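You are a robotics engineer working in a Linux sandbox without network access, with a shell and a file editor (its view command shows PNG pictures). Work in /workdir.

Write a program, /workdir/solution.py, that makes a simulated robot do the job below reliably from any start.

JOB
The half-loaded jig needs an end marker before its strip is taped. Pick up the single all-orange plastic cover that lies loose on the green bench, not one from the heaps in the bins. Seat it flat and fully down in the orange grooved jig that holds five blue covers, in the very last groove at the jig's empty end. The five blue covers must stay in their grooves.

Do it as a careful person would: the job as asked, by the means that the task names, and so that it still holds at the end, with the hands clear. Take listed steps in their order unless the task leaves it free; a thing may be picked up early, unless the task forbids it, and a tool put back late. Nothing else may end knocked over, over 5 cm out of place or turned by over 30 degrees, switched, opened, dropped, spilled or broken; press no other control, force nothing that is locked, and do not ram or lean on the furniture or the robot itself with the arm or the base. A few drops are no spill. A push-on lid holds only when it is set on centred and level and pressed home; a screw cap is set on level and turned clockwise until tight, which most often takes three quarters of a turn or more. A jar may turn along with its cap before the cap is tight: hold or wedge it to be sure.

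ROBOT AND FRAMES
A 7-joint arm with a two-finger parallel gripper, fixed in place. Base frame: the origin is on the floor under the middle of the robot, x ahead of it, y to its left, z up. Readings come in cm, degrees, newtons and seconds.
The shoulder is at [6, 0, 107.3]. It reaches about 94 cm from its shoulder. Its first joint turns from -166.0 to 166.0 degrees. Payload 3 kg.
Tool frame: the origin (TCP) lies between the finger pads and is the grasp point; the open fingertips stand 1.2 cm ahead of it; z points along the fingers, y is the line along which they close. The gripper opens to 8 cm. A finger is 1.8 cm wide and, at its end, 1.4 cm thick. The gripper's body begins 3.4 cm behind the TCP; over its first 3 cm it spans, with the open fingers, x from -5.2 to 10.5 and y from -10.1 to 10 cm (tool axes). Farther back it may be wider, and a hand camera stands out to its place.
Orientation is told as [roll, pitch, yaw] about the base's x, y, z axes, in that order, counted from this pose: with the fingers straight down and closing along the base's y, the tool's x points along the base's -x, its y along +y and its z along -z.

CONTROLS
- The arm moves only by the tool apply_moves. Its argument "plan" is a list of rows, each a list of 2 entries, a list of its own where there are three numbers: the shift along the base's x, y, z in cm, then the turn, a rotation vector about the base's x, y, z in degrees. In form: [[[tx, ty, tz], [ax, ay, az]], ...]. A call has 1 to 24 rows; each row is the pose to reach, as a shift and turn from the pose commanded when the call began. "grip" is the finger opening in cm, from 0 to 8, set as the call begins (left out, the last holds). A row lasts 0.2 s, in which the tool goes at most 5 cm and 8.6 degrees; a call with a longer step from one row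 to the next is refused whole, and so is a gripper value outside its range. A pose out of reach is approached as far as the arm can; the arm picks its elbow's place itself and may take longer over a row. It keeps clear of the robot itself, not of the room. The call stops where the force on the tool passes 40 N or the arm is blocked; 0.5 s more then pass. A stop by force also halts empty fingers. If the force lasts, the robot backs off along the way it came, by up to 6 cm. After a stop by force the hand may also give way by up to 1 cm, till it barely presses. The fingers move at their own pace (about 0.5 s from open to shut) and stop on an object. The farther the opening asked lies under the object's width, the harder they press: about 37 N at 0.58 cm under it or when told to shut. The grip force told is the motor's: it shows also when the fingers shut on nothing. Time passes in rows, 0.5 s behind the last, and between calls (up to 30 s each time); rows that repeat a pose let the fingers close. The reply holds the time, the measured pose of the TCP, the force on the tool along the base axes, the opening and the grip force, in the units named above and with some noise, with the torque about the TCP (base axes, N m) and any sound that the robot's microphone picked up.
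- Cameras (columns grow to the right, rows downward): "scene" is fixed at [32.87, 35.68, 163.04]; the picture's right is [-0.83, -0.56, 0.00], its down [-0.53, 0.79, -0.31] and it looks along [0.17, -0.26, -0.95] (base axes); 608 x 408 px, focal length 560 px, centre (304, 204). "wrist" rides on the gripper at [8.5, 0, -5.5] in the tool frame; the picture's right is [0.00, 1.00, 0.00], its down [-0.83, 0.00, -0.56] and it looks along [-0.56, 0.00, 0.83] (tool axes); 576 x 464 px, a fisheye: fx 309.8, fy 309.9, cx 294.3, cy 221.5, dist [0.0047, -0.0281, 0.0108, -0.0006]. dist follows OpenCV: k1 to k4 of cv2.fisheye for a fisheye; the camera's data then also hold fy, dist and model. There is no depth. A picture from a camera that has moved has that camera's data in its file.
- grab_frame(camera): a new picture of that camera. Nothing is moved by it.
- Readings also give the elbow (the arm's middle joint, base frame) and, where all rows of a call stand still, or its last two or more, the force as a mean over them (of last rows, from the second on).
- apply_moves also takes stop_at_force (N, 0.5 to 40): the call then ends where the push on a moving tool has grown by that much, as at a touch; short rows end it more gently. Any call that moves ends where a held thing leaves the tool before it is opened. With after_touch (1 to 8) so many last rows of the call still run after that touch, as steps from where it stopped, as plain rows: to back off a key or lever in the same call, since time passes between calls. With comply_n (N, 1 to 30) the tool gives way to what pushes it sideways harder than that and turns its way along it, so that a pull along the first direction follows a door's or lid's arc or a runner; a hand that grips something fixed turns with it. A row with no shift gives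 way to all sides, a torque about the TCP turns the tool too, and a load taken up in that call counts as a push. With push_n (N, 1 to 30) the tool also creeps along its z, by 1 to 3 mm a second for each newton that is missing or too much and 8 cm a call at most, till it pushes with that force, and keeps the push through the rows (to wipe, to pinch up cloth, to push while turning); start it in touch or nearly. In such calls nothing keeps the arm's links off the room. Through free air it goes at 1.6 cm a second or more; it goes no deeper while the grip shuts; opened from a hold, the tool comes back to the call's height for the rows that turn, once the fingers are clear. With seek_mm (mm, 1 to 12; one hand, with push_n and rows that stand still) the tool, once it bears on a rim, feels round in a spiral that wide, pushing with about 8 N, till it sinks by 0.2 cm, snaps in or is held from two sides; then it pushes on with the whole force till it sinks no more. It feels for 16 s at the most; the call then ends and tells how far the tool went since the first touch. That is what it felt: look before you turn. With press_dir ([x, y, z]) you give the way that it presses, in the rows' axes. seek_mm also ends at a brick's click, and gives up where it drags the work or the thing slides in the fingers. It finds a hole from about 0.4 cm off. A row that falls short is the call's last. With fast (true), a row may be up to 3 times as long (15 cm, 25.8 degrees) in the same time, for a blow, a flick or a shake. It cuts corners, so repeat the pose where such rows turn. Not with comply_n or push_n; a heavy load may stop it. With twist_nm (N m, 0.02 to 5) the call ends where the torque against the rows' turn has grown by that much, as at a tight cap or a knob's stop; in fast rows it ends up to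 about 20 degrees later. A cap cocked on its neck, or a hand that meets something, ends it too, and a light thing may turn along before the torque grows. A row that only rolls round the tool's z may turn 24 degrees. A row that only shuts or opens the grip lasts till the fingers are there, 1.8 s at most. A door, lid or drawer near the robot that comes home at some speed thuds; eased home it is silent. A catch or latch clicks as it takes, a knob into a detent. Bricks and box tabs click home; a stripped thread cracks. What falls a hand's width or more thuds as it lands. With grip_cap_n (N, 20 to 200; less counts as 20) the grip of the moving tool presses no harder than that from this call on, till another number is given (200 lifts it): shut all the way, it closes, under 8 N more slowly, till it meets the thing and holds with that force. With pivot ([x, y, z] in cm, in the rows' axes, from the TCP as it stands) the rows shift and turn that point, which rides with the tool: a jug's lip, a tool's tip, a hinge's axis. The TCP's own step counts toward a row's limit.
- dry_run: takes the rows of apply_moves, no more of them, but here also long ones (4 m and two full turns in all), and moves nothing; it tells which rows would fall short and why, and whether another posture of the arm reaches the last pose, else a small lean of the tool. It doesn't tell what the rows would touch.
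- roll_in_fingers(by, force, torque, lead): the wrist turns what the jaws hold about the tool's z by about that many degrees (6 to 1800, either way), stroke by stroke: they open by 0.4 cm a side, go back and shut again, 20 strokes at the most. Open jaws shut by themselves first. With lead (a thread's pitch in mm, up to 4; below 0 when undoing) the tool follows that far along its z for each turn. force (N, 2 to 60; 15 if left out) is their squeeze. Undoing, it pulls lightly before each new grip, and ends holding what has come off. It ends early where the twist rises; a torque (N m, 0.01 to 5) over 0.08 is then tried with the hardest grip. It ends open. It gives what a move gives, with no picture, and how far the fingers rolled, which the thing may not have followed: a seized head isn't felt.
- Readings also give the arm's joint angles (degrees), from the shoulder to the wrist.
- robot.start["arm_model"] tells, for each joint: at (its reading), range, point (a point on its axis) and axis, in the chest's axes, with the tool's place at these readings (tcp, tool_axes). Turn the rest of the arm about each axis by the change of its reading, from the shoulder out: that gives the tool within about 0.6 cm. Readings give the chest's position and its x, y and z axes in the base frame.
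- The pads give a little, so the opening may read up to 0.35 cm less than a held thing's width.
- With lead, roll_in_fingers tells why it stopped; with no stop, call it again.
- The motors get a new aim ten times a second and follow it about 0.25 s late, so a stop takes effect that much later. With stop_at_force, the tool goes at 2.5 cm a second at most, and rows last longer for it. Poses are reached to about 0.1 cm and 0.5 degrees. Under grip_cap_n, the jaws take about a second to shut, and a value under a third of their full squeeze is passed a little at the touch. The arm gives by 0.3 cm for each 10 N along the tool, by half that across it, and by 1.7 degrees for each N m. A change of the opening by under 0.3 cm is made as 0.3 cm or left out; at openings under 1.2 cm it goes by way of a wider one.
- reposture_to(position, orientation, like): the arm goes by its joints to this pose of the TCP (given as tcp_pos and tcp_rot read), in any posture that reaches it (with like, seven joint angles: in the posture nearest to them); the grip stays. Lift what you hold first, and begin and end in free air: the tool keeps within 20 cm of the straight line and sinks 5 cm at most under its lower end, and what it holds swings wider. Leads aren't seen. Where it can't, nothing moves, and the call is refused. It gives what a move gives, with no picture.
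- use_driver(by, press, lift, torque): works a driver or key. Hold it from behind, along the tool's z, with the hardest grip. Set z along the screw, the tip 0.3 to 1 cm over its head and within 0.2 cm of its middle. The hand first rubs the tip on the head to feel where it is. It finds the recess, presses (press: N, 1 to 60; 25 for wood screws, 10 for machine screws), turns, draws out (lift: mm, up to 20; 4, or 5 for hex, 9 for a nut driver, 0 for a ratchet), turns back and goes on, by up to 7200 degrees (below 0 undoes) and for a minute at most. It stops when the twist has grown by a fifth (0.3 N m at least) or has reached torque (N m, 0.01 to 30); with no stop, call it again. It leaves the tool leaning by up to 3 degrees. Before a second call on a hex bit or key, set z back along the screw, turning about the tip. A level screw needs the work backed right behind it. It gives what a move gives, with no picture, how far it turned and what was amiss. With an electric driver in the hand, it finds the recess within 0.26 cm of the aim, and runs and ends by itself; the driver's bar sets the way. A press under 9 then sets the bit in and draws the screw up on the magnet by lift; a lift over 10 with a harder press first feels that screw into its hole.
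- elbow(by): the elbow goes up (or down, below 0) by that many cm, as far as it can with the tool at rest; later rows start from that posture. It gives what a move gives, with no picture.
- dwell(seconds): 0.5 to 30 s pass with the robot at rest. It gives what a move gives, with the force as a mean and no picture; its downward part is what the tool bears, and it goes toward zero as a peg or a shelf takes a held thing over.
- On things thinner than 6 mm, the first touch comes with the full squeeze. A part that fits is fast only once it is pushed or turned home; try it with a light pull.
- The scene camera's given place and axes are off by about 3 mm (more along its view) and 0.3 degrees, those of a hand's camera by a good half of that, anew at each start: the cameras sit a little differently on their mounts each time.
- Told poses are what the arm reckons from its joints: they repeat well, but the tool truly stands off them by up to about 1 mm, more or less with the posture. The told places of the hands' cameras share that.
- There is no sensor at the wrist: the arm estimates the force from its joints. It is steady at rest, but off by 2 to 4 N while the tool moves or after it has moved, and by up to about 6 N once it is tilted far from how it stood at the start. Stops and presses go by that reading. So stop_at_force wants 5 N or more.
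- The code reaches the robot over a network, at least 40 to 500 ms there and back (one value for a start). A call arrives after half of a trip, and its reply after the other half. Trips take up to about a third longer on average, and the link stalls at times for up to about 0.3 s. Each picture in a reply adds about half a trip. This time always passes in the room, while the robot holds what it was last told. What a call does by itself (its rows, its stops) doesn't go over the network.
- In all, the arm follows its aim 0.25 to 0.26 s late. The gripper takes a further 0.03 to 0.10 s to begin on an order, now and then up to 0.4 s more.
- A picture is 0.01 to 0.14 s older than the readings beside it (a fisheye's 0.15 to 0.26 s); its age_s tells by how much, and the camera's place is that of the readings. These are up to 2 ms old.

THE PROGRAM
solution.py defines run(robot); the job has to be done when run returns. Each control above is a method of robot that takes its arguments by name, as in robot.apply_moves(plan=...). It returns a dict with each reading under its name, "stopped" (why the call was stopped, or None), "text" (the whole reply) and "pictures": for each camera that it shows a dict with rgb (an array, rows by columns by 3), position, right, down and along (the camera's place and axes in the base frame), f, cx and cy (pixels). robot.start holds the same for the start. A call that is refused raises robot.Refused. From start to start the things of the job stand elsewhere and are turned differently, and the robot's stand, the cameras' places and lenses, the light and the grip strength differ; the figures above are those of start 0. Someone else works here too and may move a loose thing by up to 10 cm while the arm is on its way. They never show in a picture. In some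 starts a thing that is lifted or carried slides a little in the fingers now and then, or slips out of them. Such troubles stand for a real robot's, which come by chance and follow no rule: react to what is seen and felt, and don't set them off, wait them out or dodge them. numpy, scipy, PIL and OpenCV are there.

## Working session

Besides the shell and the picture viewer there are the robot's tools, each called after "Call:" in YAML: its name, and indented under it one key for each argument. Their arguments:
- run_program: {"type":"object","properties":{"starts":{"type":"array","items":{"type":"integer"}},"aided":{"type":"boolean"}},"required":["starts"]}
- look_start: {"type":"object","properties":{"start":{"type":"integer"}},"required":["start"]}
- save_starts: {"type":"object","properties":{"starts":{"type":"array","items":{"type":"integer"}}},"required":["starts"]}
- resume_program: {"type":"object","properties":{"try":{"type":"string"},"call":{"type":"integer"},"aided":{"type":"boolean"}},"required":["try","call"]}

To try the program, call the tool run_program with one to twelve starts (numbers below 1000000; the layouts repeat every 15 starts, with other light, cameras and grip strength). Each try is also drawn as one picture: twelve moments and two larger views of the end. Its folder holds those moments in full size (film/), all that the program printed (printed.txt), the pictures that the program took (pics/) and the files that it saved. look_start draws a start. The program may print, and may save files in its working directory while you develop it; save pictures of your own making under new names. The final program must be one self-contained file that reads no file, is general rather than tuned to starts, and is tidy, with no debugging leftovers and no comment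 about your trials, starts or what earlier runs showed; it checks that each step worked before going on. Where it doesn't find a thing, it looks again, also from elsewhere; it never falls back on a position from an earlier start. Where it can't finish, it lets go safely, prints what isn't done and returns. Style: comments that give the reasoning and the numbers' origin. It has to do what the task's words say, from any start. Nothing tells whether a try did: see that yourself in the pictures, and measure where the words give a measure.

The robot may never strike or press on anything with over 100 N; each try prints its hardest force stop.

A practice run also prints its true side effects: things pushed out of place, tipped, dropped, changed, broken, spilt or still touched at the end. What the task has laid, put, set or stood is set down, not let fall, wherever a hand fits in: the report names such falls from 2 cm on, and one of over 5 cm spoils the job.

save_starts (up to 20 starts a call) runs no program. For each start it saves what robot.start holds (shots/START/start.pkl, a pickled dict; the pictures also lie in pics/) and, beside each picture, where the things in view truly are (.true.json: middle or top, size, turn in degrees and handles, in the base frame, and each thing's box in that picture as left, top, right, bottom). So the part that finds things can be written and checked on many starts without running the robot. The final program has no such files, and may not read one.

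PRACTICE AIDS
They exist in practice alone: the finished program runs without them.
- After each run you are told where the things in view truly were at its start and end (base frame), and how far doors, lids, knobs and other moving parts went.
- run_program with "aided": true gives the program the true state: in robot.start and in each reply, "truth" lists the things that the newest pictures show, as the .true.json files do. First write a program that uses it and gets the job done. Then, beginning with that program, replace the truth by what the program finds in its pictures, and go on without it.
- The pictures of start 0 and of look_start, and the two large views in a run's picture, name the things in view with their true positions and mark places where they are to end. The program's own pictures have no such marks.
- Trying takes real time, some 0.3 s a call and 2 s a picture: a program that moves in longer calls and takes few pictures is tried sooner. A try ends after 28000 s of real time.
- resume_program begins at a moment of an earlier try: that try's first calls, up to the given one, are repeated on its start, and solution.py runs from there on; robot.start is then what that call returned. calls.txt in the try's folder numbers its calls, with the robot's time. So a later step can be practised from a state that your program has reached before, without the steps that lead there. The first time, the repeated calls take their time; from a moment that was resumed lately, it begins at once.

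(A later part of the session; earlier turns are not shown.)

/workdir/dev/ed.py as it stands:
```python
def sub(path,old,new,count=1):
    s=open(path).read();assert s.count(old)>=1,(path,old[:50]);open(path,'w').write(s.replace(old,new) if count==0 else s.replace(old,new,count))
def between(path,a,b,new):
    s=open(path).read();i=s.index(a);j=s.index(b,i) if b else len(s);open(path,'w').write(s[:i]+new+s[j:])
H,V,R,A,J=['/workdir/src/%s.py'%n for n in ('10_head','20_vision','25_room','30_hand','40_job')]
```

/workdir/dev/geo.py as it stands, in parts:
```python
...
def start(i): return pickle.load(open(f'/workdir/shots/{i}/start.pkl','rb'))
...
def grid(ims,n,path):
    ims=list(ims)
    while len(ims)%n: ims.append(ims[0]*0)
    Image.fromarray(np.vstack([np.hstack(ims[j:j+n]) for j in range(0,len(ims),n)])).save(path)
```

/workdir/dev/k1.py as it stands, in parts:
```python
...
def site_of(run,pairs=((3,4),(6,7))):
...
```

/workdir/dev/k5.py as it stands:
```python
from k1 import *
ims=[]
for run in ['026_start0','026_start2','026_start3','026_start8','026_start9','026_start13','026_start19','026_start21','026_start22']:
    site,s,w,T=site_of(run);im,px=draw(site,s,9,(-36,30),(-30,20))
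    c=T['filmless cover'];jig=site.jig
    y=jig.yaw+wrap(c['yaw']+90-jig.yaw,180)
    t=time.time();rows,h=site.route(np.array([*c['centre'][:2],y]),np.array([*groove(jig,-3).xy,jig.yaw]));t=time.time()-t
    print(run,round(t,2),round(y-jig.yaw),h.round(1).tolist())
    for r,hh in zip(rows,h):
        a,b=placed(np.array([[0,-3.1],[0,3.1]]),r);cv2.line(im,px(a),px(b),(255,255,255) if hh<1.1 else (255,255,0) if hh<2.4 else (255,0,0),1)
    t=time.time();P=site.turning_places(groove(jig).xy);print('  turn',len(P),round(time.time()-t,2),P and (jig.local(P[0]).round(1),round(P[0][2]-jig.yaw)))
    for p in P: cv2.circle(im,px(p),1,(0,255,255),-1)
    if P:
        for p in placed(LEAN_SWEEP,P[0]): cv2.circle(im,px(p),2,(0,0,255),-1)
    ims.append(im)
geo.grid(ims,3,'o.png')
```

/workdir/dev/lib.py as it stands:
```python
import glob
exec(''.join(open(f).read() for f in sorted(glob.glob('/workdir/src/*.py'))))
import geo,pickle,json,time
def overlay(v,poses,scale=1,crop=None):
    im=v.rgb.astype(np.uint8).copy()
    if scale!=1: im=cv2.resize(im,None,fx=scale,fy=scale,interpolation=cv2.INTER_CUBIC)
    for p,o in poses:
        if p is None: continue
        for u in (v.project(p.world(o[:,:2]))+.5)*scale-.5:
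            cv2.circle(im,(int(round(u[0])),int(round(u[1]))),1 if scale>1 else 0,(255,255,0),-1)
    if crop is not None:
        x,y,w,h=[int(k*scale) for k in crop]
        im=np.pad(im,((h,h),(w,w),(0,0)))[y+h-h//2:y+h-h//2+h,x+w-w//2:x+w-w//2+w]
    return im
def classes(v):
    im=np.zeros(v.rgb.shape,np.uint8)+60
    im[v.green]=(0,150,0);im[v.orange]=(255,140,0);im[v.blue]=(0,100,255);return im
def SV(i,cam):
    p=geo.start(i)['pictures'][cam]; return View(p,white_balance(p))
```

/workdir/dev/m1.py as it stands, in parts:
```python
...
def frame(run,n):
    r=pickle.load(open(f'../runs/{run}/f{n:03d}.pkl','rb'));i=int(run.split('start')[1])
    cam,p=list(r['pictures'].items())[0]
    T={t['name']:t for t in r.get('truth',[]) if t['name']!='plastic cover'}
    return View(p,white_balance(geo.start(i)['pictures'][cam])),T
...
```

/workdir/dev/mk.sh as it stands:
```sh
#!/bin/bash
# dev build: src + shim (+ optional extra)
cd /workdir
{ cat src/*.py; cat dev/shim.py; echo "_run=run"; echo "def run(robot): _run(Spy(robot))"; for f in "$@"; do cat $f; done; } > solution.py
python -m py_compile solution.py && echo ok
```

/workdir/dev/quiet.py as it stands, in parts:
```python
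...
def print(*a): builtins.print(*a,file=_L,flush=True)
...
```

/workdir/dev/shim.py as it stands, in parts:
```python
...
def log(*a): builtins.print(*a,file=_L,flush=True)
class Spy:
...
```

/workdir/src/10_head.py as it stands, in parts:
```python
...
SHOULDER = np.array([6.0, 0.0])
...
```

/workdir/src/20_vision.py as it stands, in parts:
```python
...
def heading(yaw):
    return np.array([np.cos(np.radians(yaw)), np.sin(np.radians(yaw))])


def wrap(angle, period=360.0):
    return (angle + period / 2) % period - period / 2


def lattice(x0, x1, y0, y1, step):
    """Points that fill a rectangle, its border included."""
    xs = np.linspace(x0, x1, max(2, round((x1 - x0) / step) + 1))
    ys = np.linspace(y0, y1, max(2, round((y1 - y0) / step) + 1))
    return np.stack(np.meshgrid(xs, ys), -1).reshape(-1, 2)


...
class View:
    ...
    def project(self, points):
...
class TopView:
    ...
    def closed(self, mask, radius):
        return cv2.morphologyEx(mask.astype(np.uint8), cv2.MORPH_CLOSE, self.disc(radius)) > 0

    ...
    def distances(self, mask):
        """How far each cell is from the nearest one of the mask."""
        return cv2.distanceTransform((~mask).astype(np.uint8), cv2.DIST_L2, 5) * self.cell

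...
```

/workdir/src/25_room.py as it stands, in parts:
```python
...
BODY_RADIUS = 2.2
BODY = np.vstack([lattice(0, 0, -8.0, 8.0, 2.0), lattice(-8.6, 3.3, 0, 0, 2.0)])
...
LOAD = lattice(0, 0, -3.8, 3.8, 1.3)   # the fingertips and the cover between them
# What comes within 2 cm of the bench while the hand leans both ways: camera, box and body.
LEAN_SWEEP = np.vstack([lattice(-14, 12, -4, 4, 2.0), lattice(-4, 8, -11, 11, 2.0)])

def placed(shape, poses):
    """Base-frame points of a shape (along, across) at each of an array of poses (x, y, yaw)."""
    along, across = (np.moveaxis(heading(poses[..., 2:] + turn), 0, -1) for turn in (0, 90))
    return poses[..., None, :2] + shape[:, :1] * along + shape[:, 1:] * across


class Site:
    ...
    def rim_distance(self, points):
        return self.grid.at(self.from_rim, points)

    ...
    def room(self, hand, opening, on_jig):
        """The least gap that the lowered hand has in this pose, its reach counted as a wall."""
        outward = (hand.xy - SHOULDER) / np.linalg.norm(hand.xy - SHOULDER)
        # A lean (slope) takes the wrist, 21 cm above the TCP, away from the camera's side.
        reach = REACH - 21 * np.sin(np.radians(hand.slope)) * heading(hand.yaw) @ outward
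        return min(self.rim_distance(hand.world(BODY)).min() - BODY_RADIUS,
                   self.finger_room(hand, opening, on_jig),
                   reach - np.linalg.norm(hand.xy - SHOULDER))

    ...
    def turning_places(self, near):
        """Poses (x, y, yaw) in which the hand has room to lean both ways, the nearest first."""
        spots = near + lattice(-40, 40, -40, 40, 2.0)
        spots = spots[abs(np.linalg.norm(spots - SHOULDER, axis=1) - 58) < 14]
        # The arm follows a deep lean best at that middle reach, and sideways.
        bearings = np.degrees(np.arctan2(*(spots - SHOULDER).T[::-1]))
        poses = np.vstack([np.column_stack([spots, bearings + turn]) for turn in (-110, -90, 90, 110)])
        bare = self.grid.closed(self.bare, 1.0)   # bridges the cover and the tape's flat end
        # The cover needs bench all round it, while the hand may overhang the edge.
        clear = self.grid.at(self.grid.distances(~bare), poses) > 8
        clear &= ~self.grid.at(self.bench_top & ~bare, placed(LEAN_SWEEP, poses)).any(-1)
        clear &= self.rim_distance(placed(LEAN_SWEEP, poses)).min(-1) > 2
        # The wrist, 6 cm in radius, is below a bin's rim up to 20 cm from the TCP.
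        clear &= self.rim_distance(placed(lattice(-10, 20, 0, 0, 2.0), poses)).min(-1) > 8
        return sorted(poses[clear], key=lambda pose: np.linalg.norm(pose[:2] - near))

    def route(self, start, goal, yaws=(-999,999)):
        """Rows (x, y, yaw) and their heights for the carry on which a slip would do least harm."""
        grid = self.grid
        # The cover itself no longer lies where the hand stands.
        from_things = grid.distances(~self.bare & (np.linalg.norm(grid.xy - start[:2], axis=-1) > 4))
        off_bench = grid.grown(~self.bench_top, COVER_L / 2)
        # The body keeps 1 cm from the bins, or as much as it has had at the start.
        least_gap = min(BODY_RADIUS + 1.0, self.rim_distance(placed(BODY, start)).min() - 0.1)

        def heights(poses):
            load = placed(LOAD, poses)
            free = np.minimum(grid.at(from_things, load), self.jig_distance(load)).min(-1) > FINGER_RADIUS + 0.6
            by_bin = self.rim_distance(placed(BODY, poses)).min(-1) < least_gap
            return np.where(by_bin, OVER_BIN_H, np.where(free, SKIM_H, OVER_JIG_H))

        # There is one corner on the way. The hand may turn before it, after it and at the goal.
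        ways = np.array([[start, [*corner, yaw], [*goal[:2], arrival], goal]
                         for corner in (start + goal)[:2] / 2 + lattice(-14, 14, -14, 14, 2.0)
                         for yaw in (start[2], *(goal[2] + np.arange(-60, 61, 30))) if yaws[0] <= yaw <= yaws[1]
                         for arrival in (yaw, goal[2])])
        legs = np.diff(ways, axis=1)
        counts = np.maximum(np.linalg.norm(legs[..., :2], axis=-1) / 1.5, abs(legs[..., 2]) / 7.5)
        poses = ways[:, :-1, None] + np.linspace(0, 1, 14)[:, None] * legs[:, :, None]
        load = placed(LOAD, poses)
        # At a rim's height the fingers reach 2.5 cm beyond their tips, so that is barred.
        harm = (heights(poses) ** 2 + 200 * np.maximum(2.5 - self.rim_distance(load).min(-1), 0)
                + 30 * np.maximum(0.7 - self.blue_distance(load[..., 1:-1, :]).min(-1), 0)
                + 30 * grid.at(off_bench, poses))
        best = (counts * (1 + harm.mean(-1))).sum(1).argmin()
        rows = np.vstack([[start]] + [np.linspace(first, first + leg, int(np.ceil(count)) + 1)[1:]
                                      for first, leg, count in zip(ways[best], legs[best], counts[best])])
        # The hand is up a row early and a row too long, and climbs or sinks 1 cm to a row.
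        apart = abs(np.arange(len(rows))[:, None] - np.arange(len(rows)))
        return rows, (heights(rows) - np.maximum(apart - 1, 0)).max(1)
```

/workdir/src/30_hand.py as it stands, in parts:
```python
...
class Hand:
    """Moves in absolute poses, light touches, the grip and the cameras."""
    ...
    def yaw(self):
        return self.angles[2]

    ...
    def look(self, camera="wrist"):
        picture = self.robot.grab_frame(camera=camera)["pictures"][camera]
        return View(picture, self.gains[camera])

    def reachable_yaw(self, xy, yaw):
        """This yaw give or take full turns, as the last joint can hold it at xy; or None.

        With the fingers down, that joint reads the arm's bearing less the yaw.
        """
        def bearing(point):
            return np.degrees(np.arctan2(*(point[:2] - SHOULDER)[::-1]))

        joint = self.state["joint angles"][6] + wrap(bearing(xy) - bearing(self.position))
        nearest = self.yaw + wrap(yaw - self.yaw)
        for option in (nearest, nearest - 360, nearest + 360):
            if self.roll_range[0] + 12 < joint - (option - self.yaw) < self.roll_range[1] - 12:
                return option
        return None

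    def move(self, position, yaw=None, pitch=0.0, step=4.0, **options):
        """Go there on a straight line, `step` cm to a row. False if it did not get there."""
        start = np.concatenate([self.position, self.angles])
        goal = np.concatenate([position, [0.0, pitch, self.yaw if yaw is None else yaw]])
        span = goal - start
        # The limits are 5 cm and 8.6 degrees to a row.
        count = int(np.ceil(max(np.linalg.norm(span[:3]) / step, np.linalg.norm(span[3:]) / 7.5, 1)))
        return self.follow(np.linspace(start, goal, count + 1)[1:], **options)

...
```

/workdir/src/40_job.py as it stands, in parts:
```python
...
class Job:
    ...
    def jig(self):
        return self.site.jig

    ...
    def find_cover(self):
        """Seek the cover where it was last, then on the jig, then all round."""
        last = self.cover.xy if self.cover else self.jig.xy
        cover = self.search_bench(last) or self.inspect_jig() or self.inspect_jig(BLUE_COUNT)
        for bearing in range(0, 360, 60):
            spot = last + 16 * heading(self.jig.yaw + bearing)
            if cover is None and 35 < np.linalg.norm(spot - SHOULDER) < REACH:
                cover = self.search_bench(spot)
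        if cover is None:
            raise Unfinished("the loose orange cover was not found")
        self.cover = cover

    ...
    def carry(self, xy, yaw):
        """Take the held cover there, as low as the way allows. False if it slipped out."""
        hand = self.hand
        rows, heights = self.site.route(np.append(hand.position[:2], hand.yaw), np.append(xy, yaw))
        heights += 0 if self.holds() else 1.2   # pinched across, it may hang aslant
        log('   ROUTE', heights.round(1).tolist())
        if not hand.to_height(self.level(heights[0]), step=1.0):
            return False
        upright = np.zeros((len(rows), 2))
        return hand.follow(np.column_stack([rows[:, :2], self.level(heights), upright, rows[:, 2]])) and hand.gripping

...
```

View /workdir/dev/o.png

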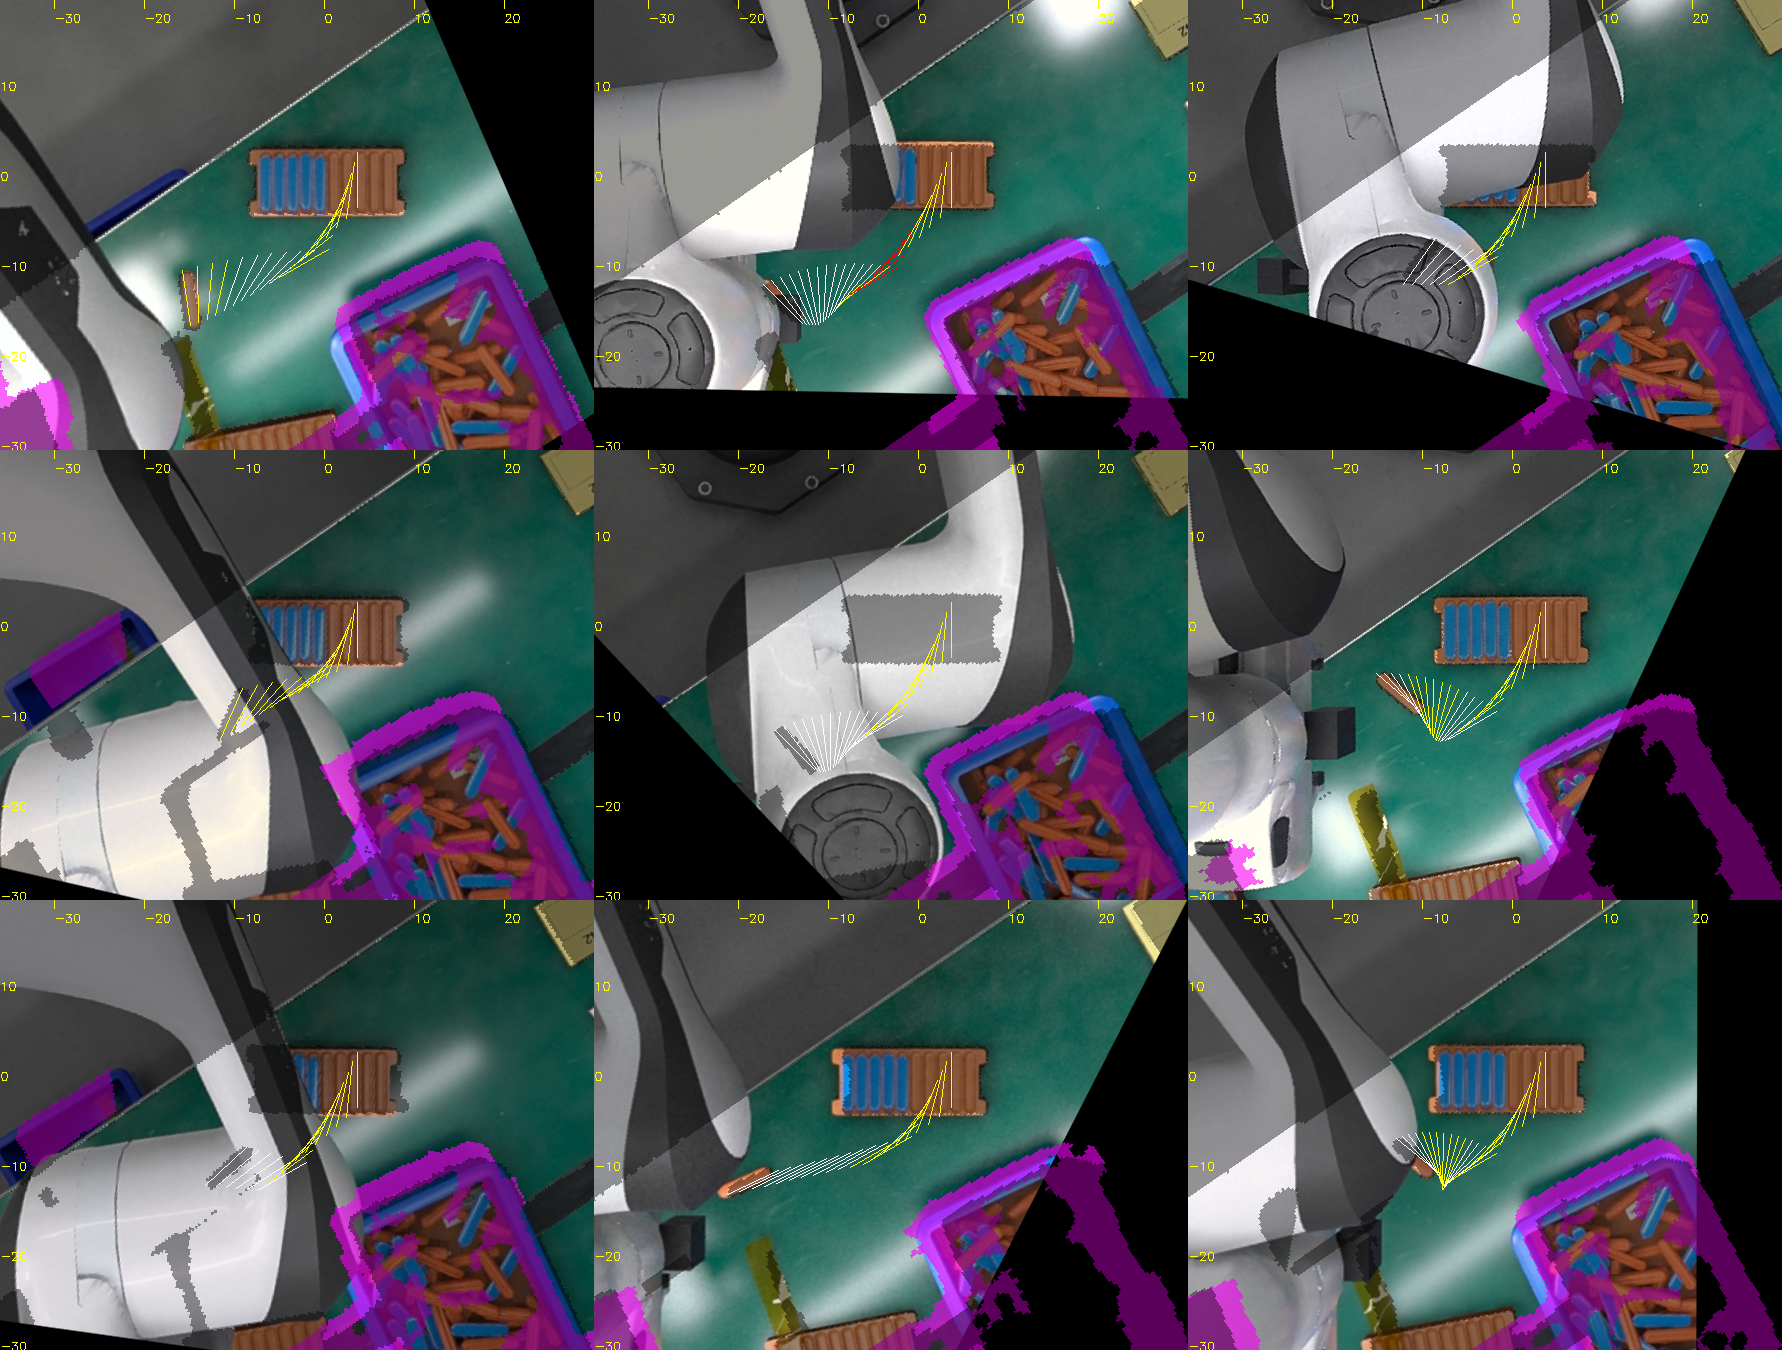

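```bash
cd /workdir/dev; cat > k6.py <<'EOF'
from k1 import *
ims=[]
for run in ['026_start0','026_start2','026_start3','026_start13','026_start19','026_start21']:
    site,s,w,T=site_of(run);g=site.grid
    bare=g.closed(site.bare,1.0)
    im=np.zeros(bare.shape+(3,),np.uint8);im[site.bench_top]=(255,120,0);im[bare]=(0,120,0);im[g.distances(~bare)>8]=(0,255,0);im[site.from_rim<.01,2]=255
    r=np.linalg.norm(g.xy-SHOULDER,axis=-1);im[(abs(r-72)<.2)|(abs(r-44)<.2)]=255
    ims.append(cv2.resize(im[::-1],None,fx=1.5,fy=1.5,interpolation=cv2.INTER_NEAREST))
geo.grid(ims,3,'o.png')
EOF
python k6.py; ls ../runs/013_start0/pics | head -30; cat e5.py | head -30
```

```text
000_scene.json
000_scene.png
000_wrist.json
000_wrist.png
002_scene.json
002_scene.png
006_scene.json
006_scene.png
012_scene.json
012_scene.png
def run(robot):
    R=Spy(robot);H=Hand(R)
    def cov():
        H.look();return R.truth['filmless']
    H.to_height(100)
    c=R.truth['filmless'];H.move([*c['centre'][:2],101],H.reachable_yaw(np.array(c['centre']),120) or 0);cov()
    H.move([*R.truth['filmless']['centre'][:2],88]);H.to_height(82);c=cov()
    home=np.array(c['centre'][:2])
    k=0
    for op,depth,step,dy in VAR:
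        c=cov();p=np.array(c['centre'][:2])
        y=H.reachable_yaw(p,H.yaw+wrap(c['yaw']+dy-H.yaw,180))
        if y is None: y=H.reachable_yaw(p,H.yaw+wrap(c['yaw']+dy-H.yaw,180)+180)
        H.move([*p,82],y,grip=op);H.grip(op)
        H.to_height(78.4,stop_at_force=8);z=H.feel_down(77.3)
        if z is None or z>78.2: log('RES no touch',z);H.to_height(82);continue
        f0=H.state['contact_force'][2]
        H.to_height(z-depth);f=H.state['contact_force'][2]
        d=home-p
        to=heading(c['yaw']+(0,90)[k%2])*4;k+=1
        if to@d<0: to=-to
        ok=H.move([*(p+to),z-depth],step=step);st=H.state['stopped'];went=H.measured[:2]-p;f2=H.state['contact_force']
        H.to_height(82);d=cov()
        log('RES op',op,'depth',depth,'step',step,'dy',dy,('along','across')[(k-1)%2],'z',z,f0,f,f2,'went %.1f got %.1f'%(np.linalg.norm(went),np.linalg.norm(np.array(d['centre'][:2])-p)),'dyaw',wrap(d['yaw']-c['yaw']),'tilt',d['tilt'],(st or '')[:40])
```

View /workdir/dev/o.png

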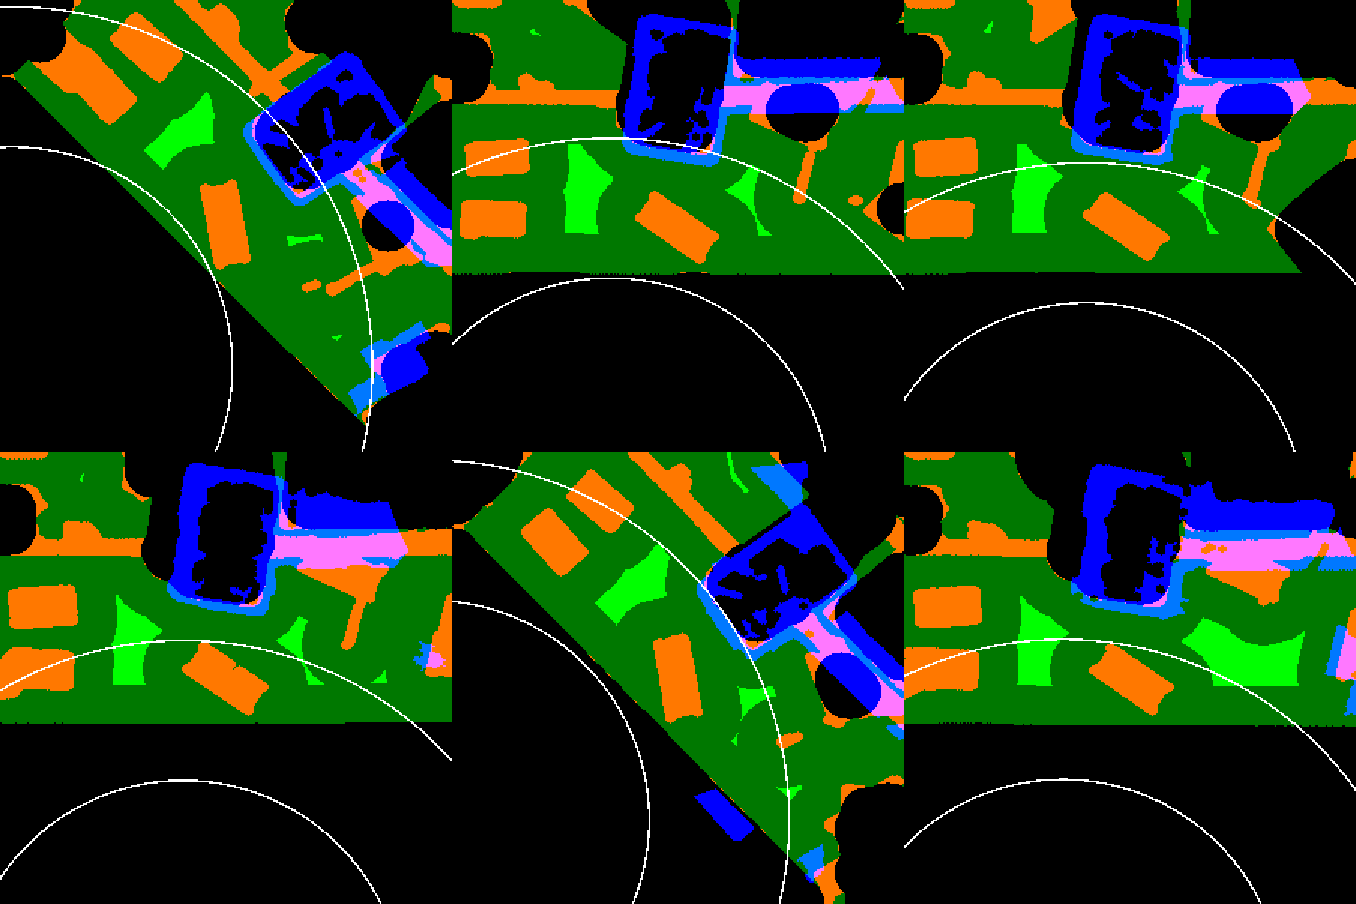

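```bash
cd /workdir/dev; python - <<'EOF'
from ed import *
sub(R,'''# What comes within 2 cm of the bench while the hand leans both ways: camera, box and body.
LEAN_SWEEP = np.vstack([lattice(-14, 12, -4, 4, 2.0), lattice(-4, 8, -11, 11, 2.0)])''','''# What comes within 2 cm of the bench as the hand leans one way (camera) and the other (body).
LEAN_SWEEP = np.vstack([lattice(-13.5, -9, -3, 3, 1.5), lattice(2, 8, -11, 11, 1.5)])''')
sub(R,'for turn in (-110, -90, 90, 110)])','for turn in (-120, -105, -90, -75, 75, 90, 105, 120)])')
sub(R,'distances(~bare), poses) > 8','distances(~bare), poses) > 7')
sub(R,'''        def heights(poses):
            load = placed(LOAD, poses)''','''        def body_gap(poses):
            return self.rim_distance(placed(BODY, poses)).min(-1) - BODY_RADIUS

        def heights(poses):
            load = placed(LOAD, poses)''')
sub(R,'''        # The body keeps 1 cm from the bins, or as much as it has had at the start.
        least_gap = min(BODY_RADIUS + 1.0, self.rim_distance(placed(BODY, start)).min() - 0.1)
''','')
sub(R,'''            by_bin = self.rim_distance(placed(BODY, poses)).min(-1) < least_gap
''','''            # The body keeps 1 cm from the bins, or as much as it has had at the start.
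            by_bin = body_gap(poses) < min(1.0, body_gap(start) - 0.1)
''')
sub(R,'''        harm = (heights(poses) ** 2 + 200''','''        harm = (heights(poses) ** 2 + 6 * np.clip(2.2 - body_gap(poses), 0, 1.2)
                + 200''')
sub(R,'''for yaw in (start[2], *(goal[2] + np.arange(-60, 61, 30))) if yaws[0] <= yaw <= yaws[1]''','''for yaw in (start[2], *np.clip(goal[2] + np.arange(-60, 61, 30), *yaw_range))''')
sub(R,'yaws=(-999,999)','yaw_range')
between(A,'    def reachable_yaw','    def move(','''    def yaw_range(self, xy):
        """The yaws that the last joint can hold at xy, with 12 degrees to spare.

        With the fingers down, that joint reads the arm's bearing less the yaw.
        """
        joint = self.state["joint angles"][6] + wrap(bearing(xy) - bearing(self.position))
        return self.yaw + joint - self.roll_range[1] + 12, self.yaw + joint - self.roll_range[0] - 12

    def reachable_yaw(self, xy, yaw):
        """This yaw give or take full turns, as the last joint can hold it at xy; or None."""
        low, high = self.yaw_range(xy)
        nearest = self.yaw + wrap(yaw - self.yaw)
        return next((option for option in (nearest, nearest - 360, nearest + 360) if low < option < high), None)

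''')
sub(V,'def wrap(angle','''def bearing(points):
    """The direction in which points lie from the shoulder."""
    return np.degrees(np.arctan2(points[..., 1] - SHOULDER[1], points[..., 0] - SHOULDER[0]))


def wrap(angle''')
sub(R,'''        bearings = np.degrees(np.arctan2(*(spots - SHOULDER).T[::-1]))
        poses = np.vstack([np.column_stack([spots, bearings + turn]) for turn in (-120, -105, -90, -75, 75, 90, 105, 120)])''','''        poses = np.vstack([np.column_stack([spots, bearing(spots) + side * turn])
                           for side in (-1, 1) for turn in (90, 105, 75, 120)])''')
sub(R,'''        outward = (hand.xy - SHOULDER) / np.linalg.norm(hand.xy - SHOULDER)
''','')
sub(R,'heading(hand.yaw) @ outward','heading(hand.yaw) @ heading(bearing(hand.xy))')
sub(J,'''        for bearing in range(0, 360, 60):
            spot = last + 16 * heading(self.jig.yaw + bearing)''','''        for turn in range(0, 360, 60):
            spot = last + 16 * heading(self.jig.yaw + turn)''')
sub(J,'np.append(xy, yaw))\n','np.append(xy, yaw), hand.yaw_range(xy))\n')
sub('k5.py','jig.yaw]))','jig.yaw]),(-999,999))')
EOF
python k5.py
```

```text
026_start0 0.69 9 [2.3, 2.3, 2.3, 1.3, 1.0, 1.0, 1.0, 1.0, 1.0, 1.3, 2.3, 2.3, 2.3, 2.3, 2.3, 2.3, 2.3, 2.3, 2.3]
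  turn 0 0.03 []
026_start2 0.53 46 [1.0, 1.0, 1.0, 1.0, 1.0, 1.0, 1.0, 1.0, 1.0, 1.0, 1.0, 1.0, 1.0, 1.0, 1.3, 2.3, 2.3, 2.3, 2.3, 2.3, 2.3, 2.3, 2.3, 2.3]
  turn 15 0.03 (array([15.4,  8.5]), -171)
026_start3 0.5 -35 [1.0, 1.0, 1.0, 1.0, 1.0, 1.3, 2.3, 2.3, 2.3, 2.3, 2.3, 2.3, 2.3, 2.3, 2.3]
  turn 4 0.03 (array([15.4,  8.4]), -152)
026_start8 0.58 -23 [2.3, 2.3, 2.3, 2.3, 2.3, 2.3, 2.3, 2.3, 2.3, 2.3, 2.3, 2.3, 2.3, 2.3, 2.3]
  turn 3 0.03 (array([16.5,  6.8]), -172)
026_start9 0.54 45 [1.0, 1.0, 1.0, 1.0, 1.0, 1.0, 1.0, 1.0, 1.0, 1.0, 1.0, 1.0, 1.0, 1.3, 2.3, 2.3, 2.3, 2.3, 2.3, 2.3, 2.3, 2.3, 2.3]
  turn 12 0.03 (array([16.5,  6.8]), -167)
026_start13 0.63 50 [1.0, 1.0, 1.0, 1.0, 1.3, 2.3, 2.3, 2.3, 2.3, 2.3, 1.3, 1.0, 1.0, 1.0, 1.0, 1.0, 1.3, 2.3, 2.3, 2.3, 2.3, 2.3, 2.3, 2.3, 2.3]
  turn 20 0.03 (array([16.5,  6.8]), -168)
026_start19 0.51 -47 [1.0, 1.0, 1.0, 1.0, 1.0, 1.3, 2.3, 2.3, 2.3, 2.3, 2.3, 2.3, 2.3, 2.3]
  turn 6 0.03 (array([12.8, 11.1]), -144)
026_start21 0.52 -65 [1.0, 1.0, 1.0, 1.0, 1.0, 1.0, 1.0, 1.0, 1.0, 1.0, 1.3, 2.3, 2.3, 2.3, 2.3, 2.3, 2.3, 2.3, 2.3, 2.3]
  turn 19 0.03 (array([11.5, 10.6]), -128)
026_start22 0.61 51 [1.0, 1.0, 1.0, 1.0, 1.0, 1.0, 1.0, 1.0, 1.0, 1.0, 1.0, 1.0, 1.0, 1.0, 1.0, 1.0, 1.3, 2.3, 2.3, 2.3, 2.3, 2.3, 2.3, 2.3, 2.3, 2.3]
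  turn 4 0.03 (array([17. ,  9.6]), 59)
```

View /workdir/dev/o.png

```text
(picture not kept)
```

```bash
cd /workdir/dev; python - <<'EOF'
import cv2,numpy as np
ims=[cv2.resize(cv2.imread(f'../runs/013_start0/pics/{n}_scene.png'),None,fx=1,fy=1) for n in ('002','006','012')]
cv2.imwrite('o1.png',np.hstack(ims))
EOF
```

```text
(no output)
```

View /workdir/dev/o1.png

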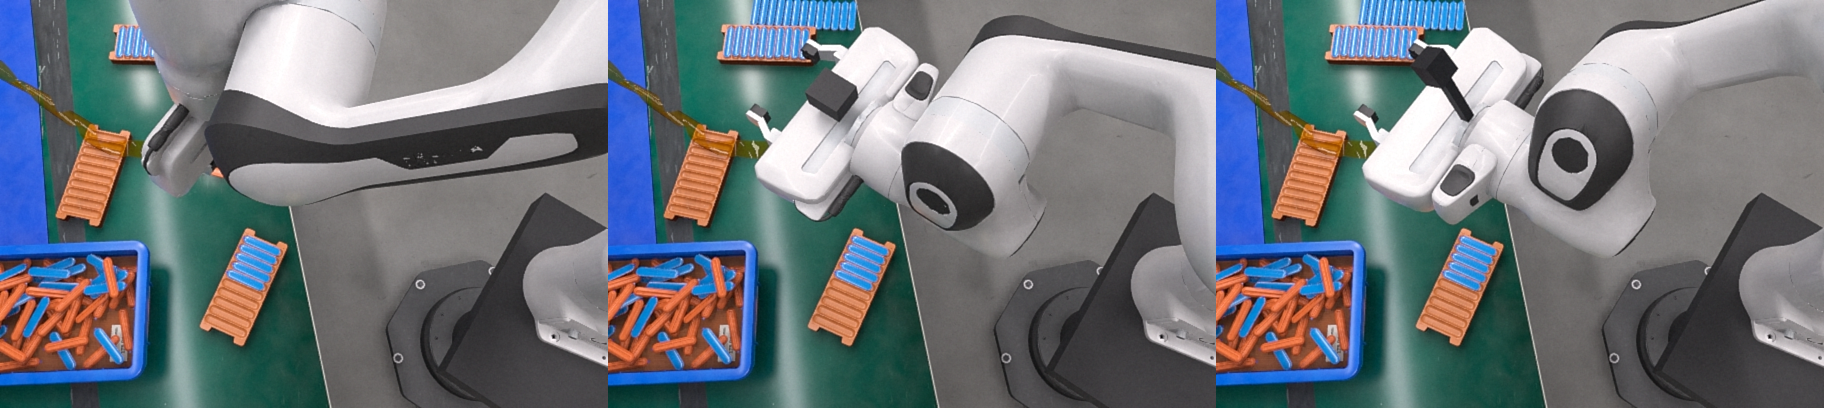

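```bash
cd /workdir; cat > dev/e10.py <<'EOF'
def run(robot):
    R=Spy(robot);H=Hand(R)
    H.move([55,18,108],10)
    H.move([66,22,118],18,-45);H.move([68,24,122],18,-80);H.look('scene');log(H.state['tcp_pos'],H.state['tcp_rot'])
    H.move([66,24,128],18,-110);H.look('scene');log(H.state['tcp_pos'],H.state['tcp_rot'])
EOF
bash dev/mk.sh dev/e10.py
```

```text
ok
```

Call:
run_program:
  starts: [0]
  aided: true

```text
start 0: the program ran to its end; ended at 10 s after 6 calls; force stops 0; side effects: none; picture: runs/027_start0/film.png
truly, at the start (base frame, cm): filmless cover middle [64.4, 15.5, 76.2], turned 19.0 degrees; tenth groove of jig 2 top [47.5, 34.7, 77.3], turned 10.0 degrees; plastic cover middle [50.0, 21.6, 77.6], turned 10.0 degrees; plastic cover middle [49.8, 23.1, 77.6], turned 10.0 degrees; plastic cover middle [49.5, 24.5, 77.6], turned 10.0 degrees; plastic cover middle [49.0, 25.9, 77.6], turned 10.0 degrees; plastic cover middle [49.1, 27.5, 77.6], turned 10.0 degrees; grooved jig number 2 middle [48.7, 28.1, 76.8], turned 10.0 degrees; plastic cover middle [61.7, 38.1, 82.2], turned 142.0 degrees; plastic cover middle [64.0, 38.4, 84.2], turned -37.0 degrees; plastic cover middle [62.1, 39.0, 82.6], turned 92.0 degrees; plastic cover middle [64.5, 37.1, 81.9], turned -141.0 degrees; plastic cover middle [63.9, 39.3, 83.2], turned -111.0 degrees; plastic cover middle [66.1, 37.6, 82.9], turned -173.0 degrees; plastic cover middle [63.8, 40.0, 83.7], turned -140.0 degrees; plastic cover middle [65.8, 38.6, 82.5], turned 156.0 degrees
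truly, at the end (base frame, cm): tenth groove of jig 2 top [47.5, 34.7, 77.3], turned 10.0 degrees; marker pen middle [90.5, 55.2, 126.9], turned -35.0 degrees; plastic cover middle [64.0, 38.4, 84.2], turned -37.0 degrees; plastic cover middle [66.1, 37.6, 82.9], turned -173.0 degrees; plastic cover middle [63.8, 40.0, 83.7], turned -140.0 degrees; plastic cover middle [63.9, 39.3, 83.2], turned -111.0 degrees; plastic cover middle [65.4, 39.5, 83.1], turned -113.0 degrees
```

```bash
cd /workdir/dev; cat ../runs/027_start0/log.txt | cut -c1-150; python - <<'EOF'
from m1 import *
ims=[]
for n in (4,6):
    v,T=frame('027_start0',n);ims.append(cv2.resize(v.rgb.clip(0,255).astype(np.uint8),None,fx=1.5,fy=1.5))
geo.grid(ims,2,'o.png')
EOF
```

```text
  [1] t=2 [54.97, 17.96, 108.04] [-0.2, 0.2, 9.9] F [0.0, 1.3, 0.9] w 8.0 0.1 {}  []
  [2] t=4 [65.94, 21.98, 118.07] [-0.2, -45.1, 18.2] F [1.3, -4.0, 0.2] w 8.0 0.0 {}  []
  [3] t=8 [67.99, 24.03, 122.0] [1.4, -80.0, 16.7] F [0.4, -4.3, -0.1] w 8.0 0.0 {}  []
  [4] look scene T [64.4, 15.5, 76.2] y19 t0 z[76.0, 76.5] rel(13.3,-21.8)
[67.99, 24.03, 122.0] [1.4, -80.0, 16.7]
  [5] t=10 [66.95, 23.97, 125.21] [-179.1, -84.3, -162.7] F [0.1, -4.2, 1.0] w 8.0 0.1 {}  []
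  [6] look scene T [64.4, 15.5, 76.2] y19 t0 z[76.0, 76.5] rel(13.3,-21.8)
[66.95, 23.97, 125.21] [-179.1, -84.3, -162.7]
```

View /workdir/dev/o.png

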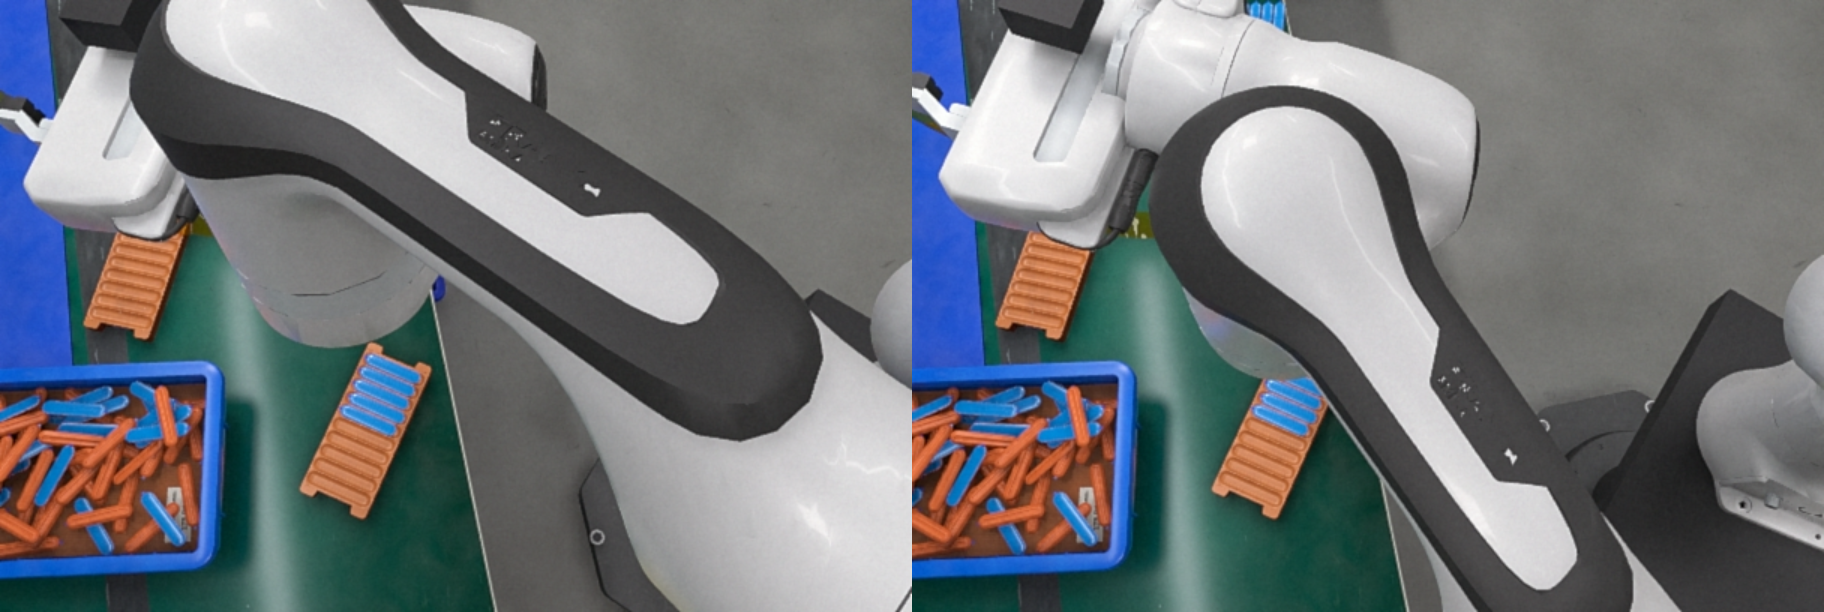

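```bash
cd /workdir/dev; python - <<'EOF'
from m1 import *
print(json.load(open('../start0/pics/000_wrist.json')))
print(open('../runs/013_start0/calls.txt').read()[:1500])
ims=[]
R0=np.diag([-1,1,-1.])
def ov(v,tcp,rot):
    Rm=Rotation.from_euler('xyz',rot,degrees=True).as_matrix()@R0
    im=cv2.resize(v.rgb.clip(0,255).astype(np.uint8),None,fx=1.5,fy=1.5)
    for p,c in [((0,0,0),(255,0,0)),((8.5,0,-5.5),(0,255,0)),((-5.2,0,-5),(0,255,255)),((0,10,-3.4),(255,255,0)),((0,-10,-3.4),(255,0,255))]:
        u=v.project(np.array(tcp)+Rm@p)*1.5;cv2.circle(im,(int(u[0]),int(u[1])),5,c,-1)
    return im
ims.append(ov(frame('027_start0',4)[0],[67.99, 24.03, 122.0],[1.4, -80.0, 16.7]))
ims.append(ov(SV(0,'scene'),[43.75, 9.46, 102.57],[0,0,0]))
geo.grid(ims,2,'o.png')
EOF
```

```text
{'position': [35.2, 9.51, 108.17], 'right': [0.001, 1.0, -0.0003], 'down': [0.8274, -0.0007, 0.5616], 'along': [0.5616, -0.0008, -0.8274], 'f': 309.8, 'cx': 294.3, 'cy': 221.5, 'fy': 309.9, 'dist': [0.0047, -0.0281, 0.0108, -0.0006], 'model': 'fisheye', 'age_s': 0.214}
1 1.6 s apply_moves
2 1.7 s grab_frame
3 7.3 s reposture_to
4 8.5 s dwell
5 8.6 s grab_frame
6 13.3 s reposture_to
7 14.5 s dwell
8 14.6 s grab_frame
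```

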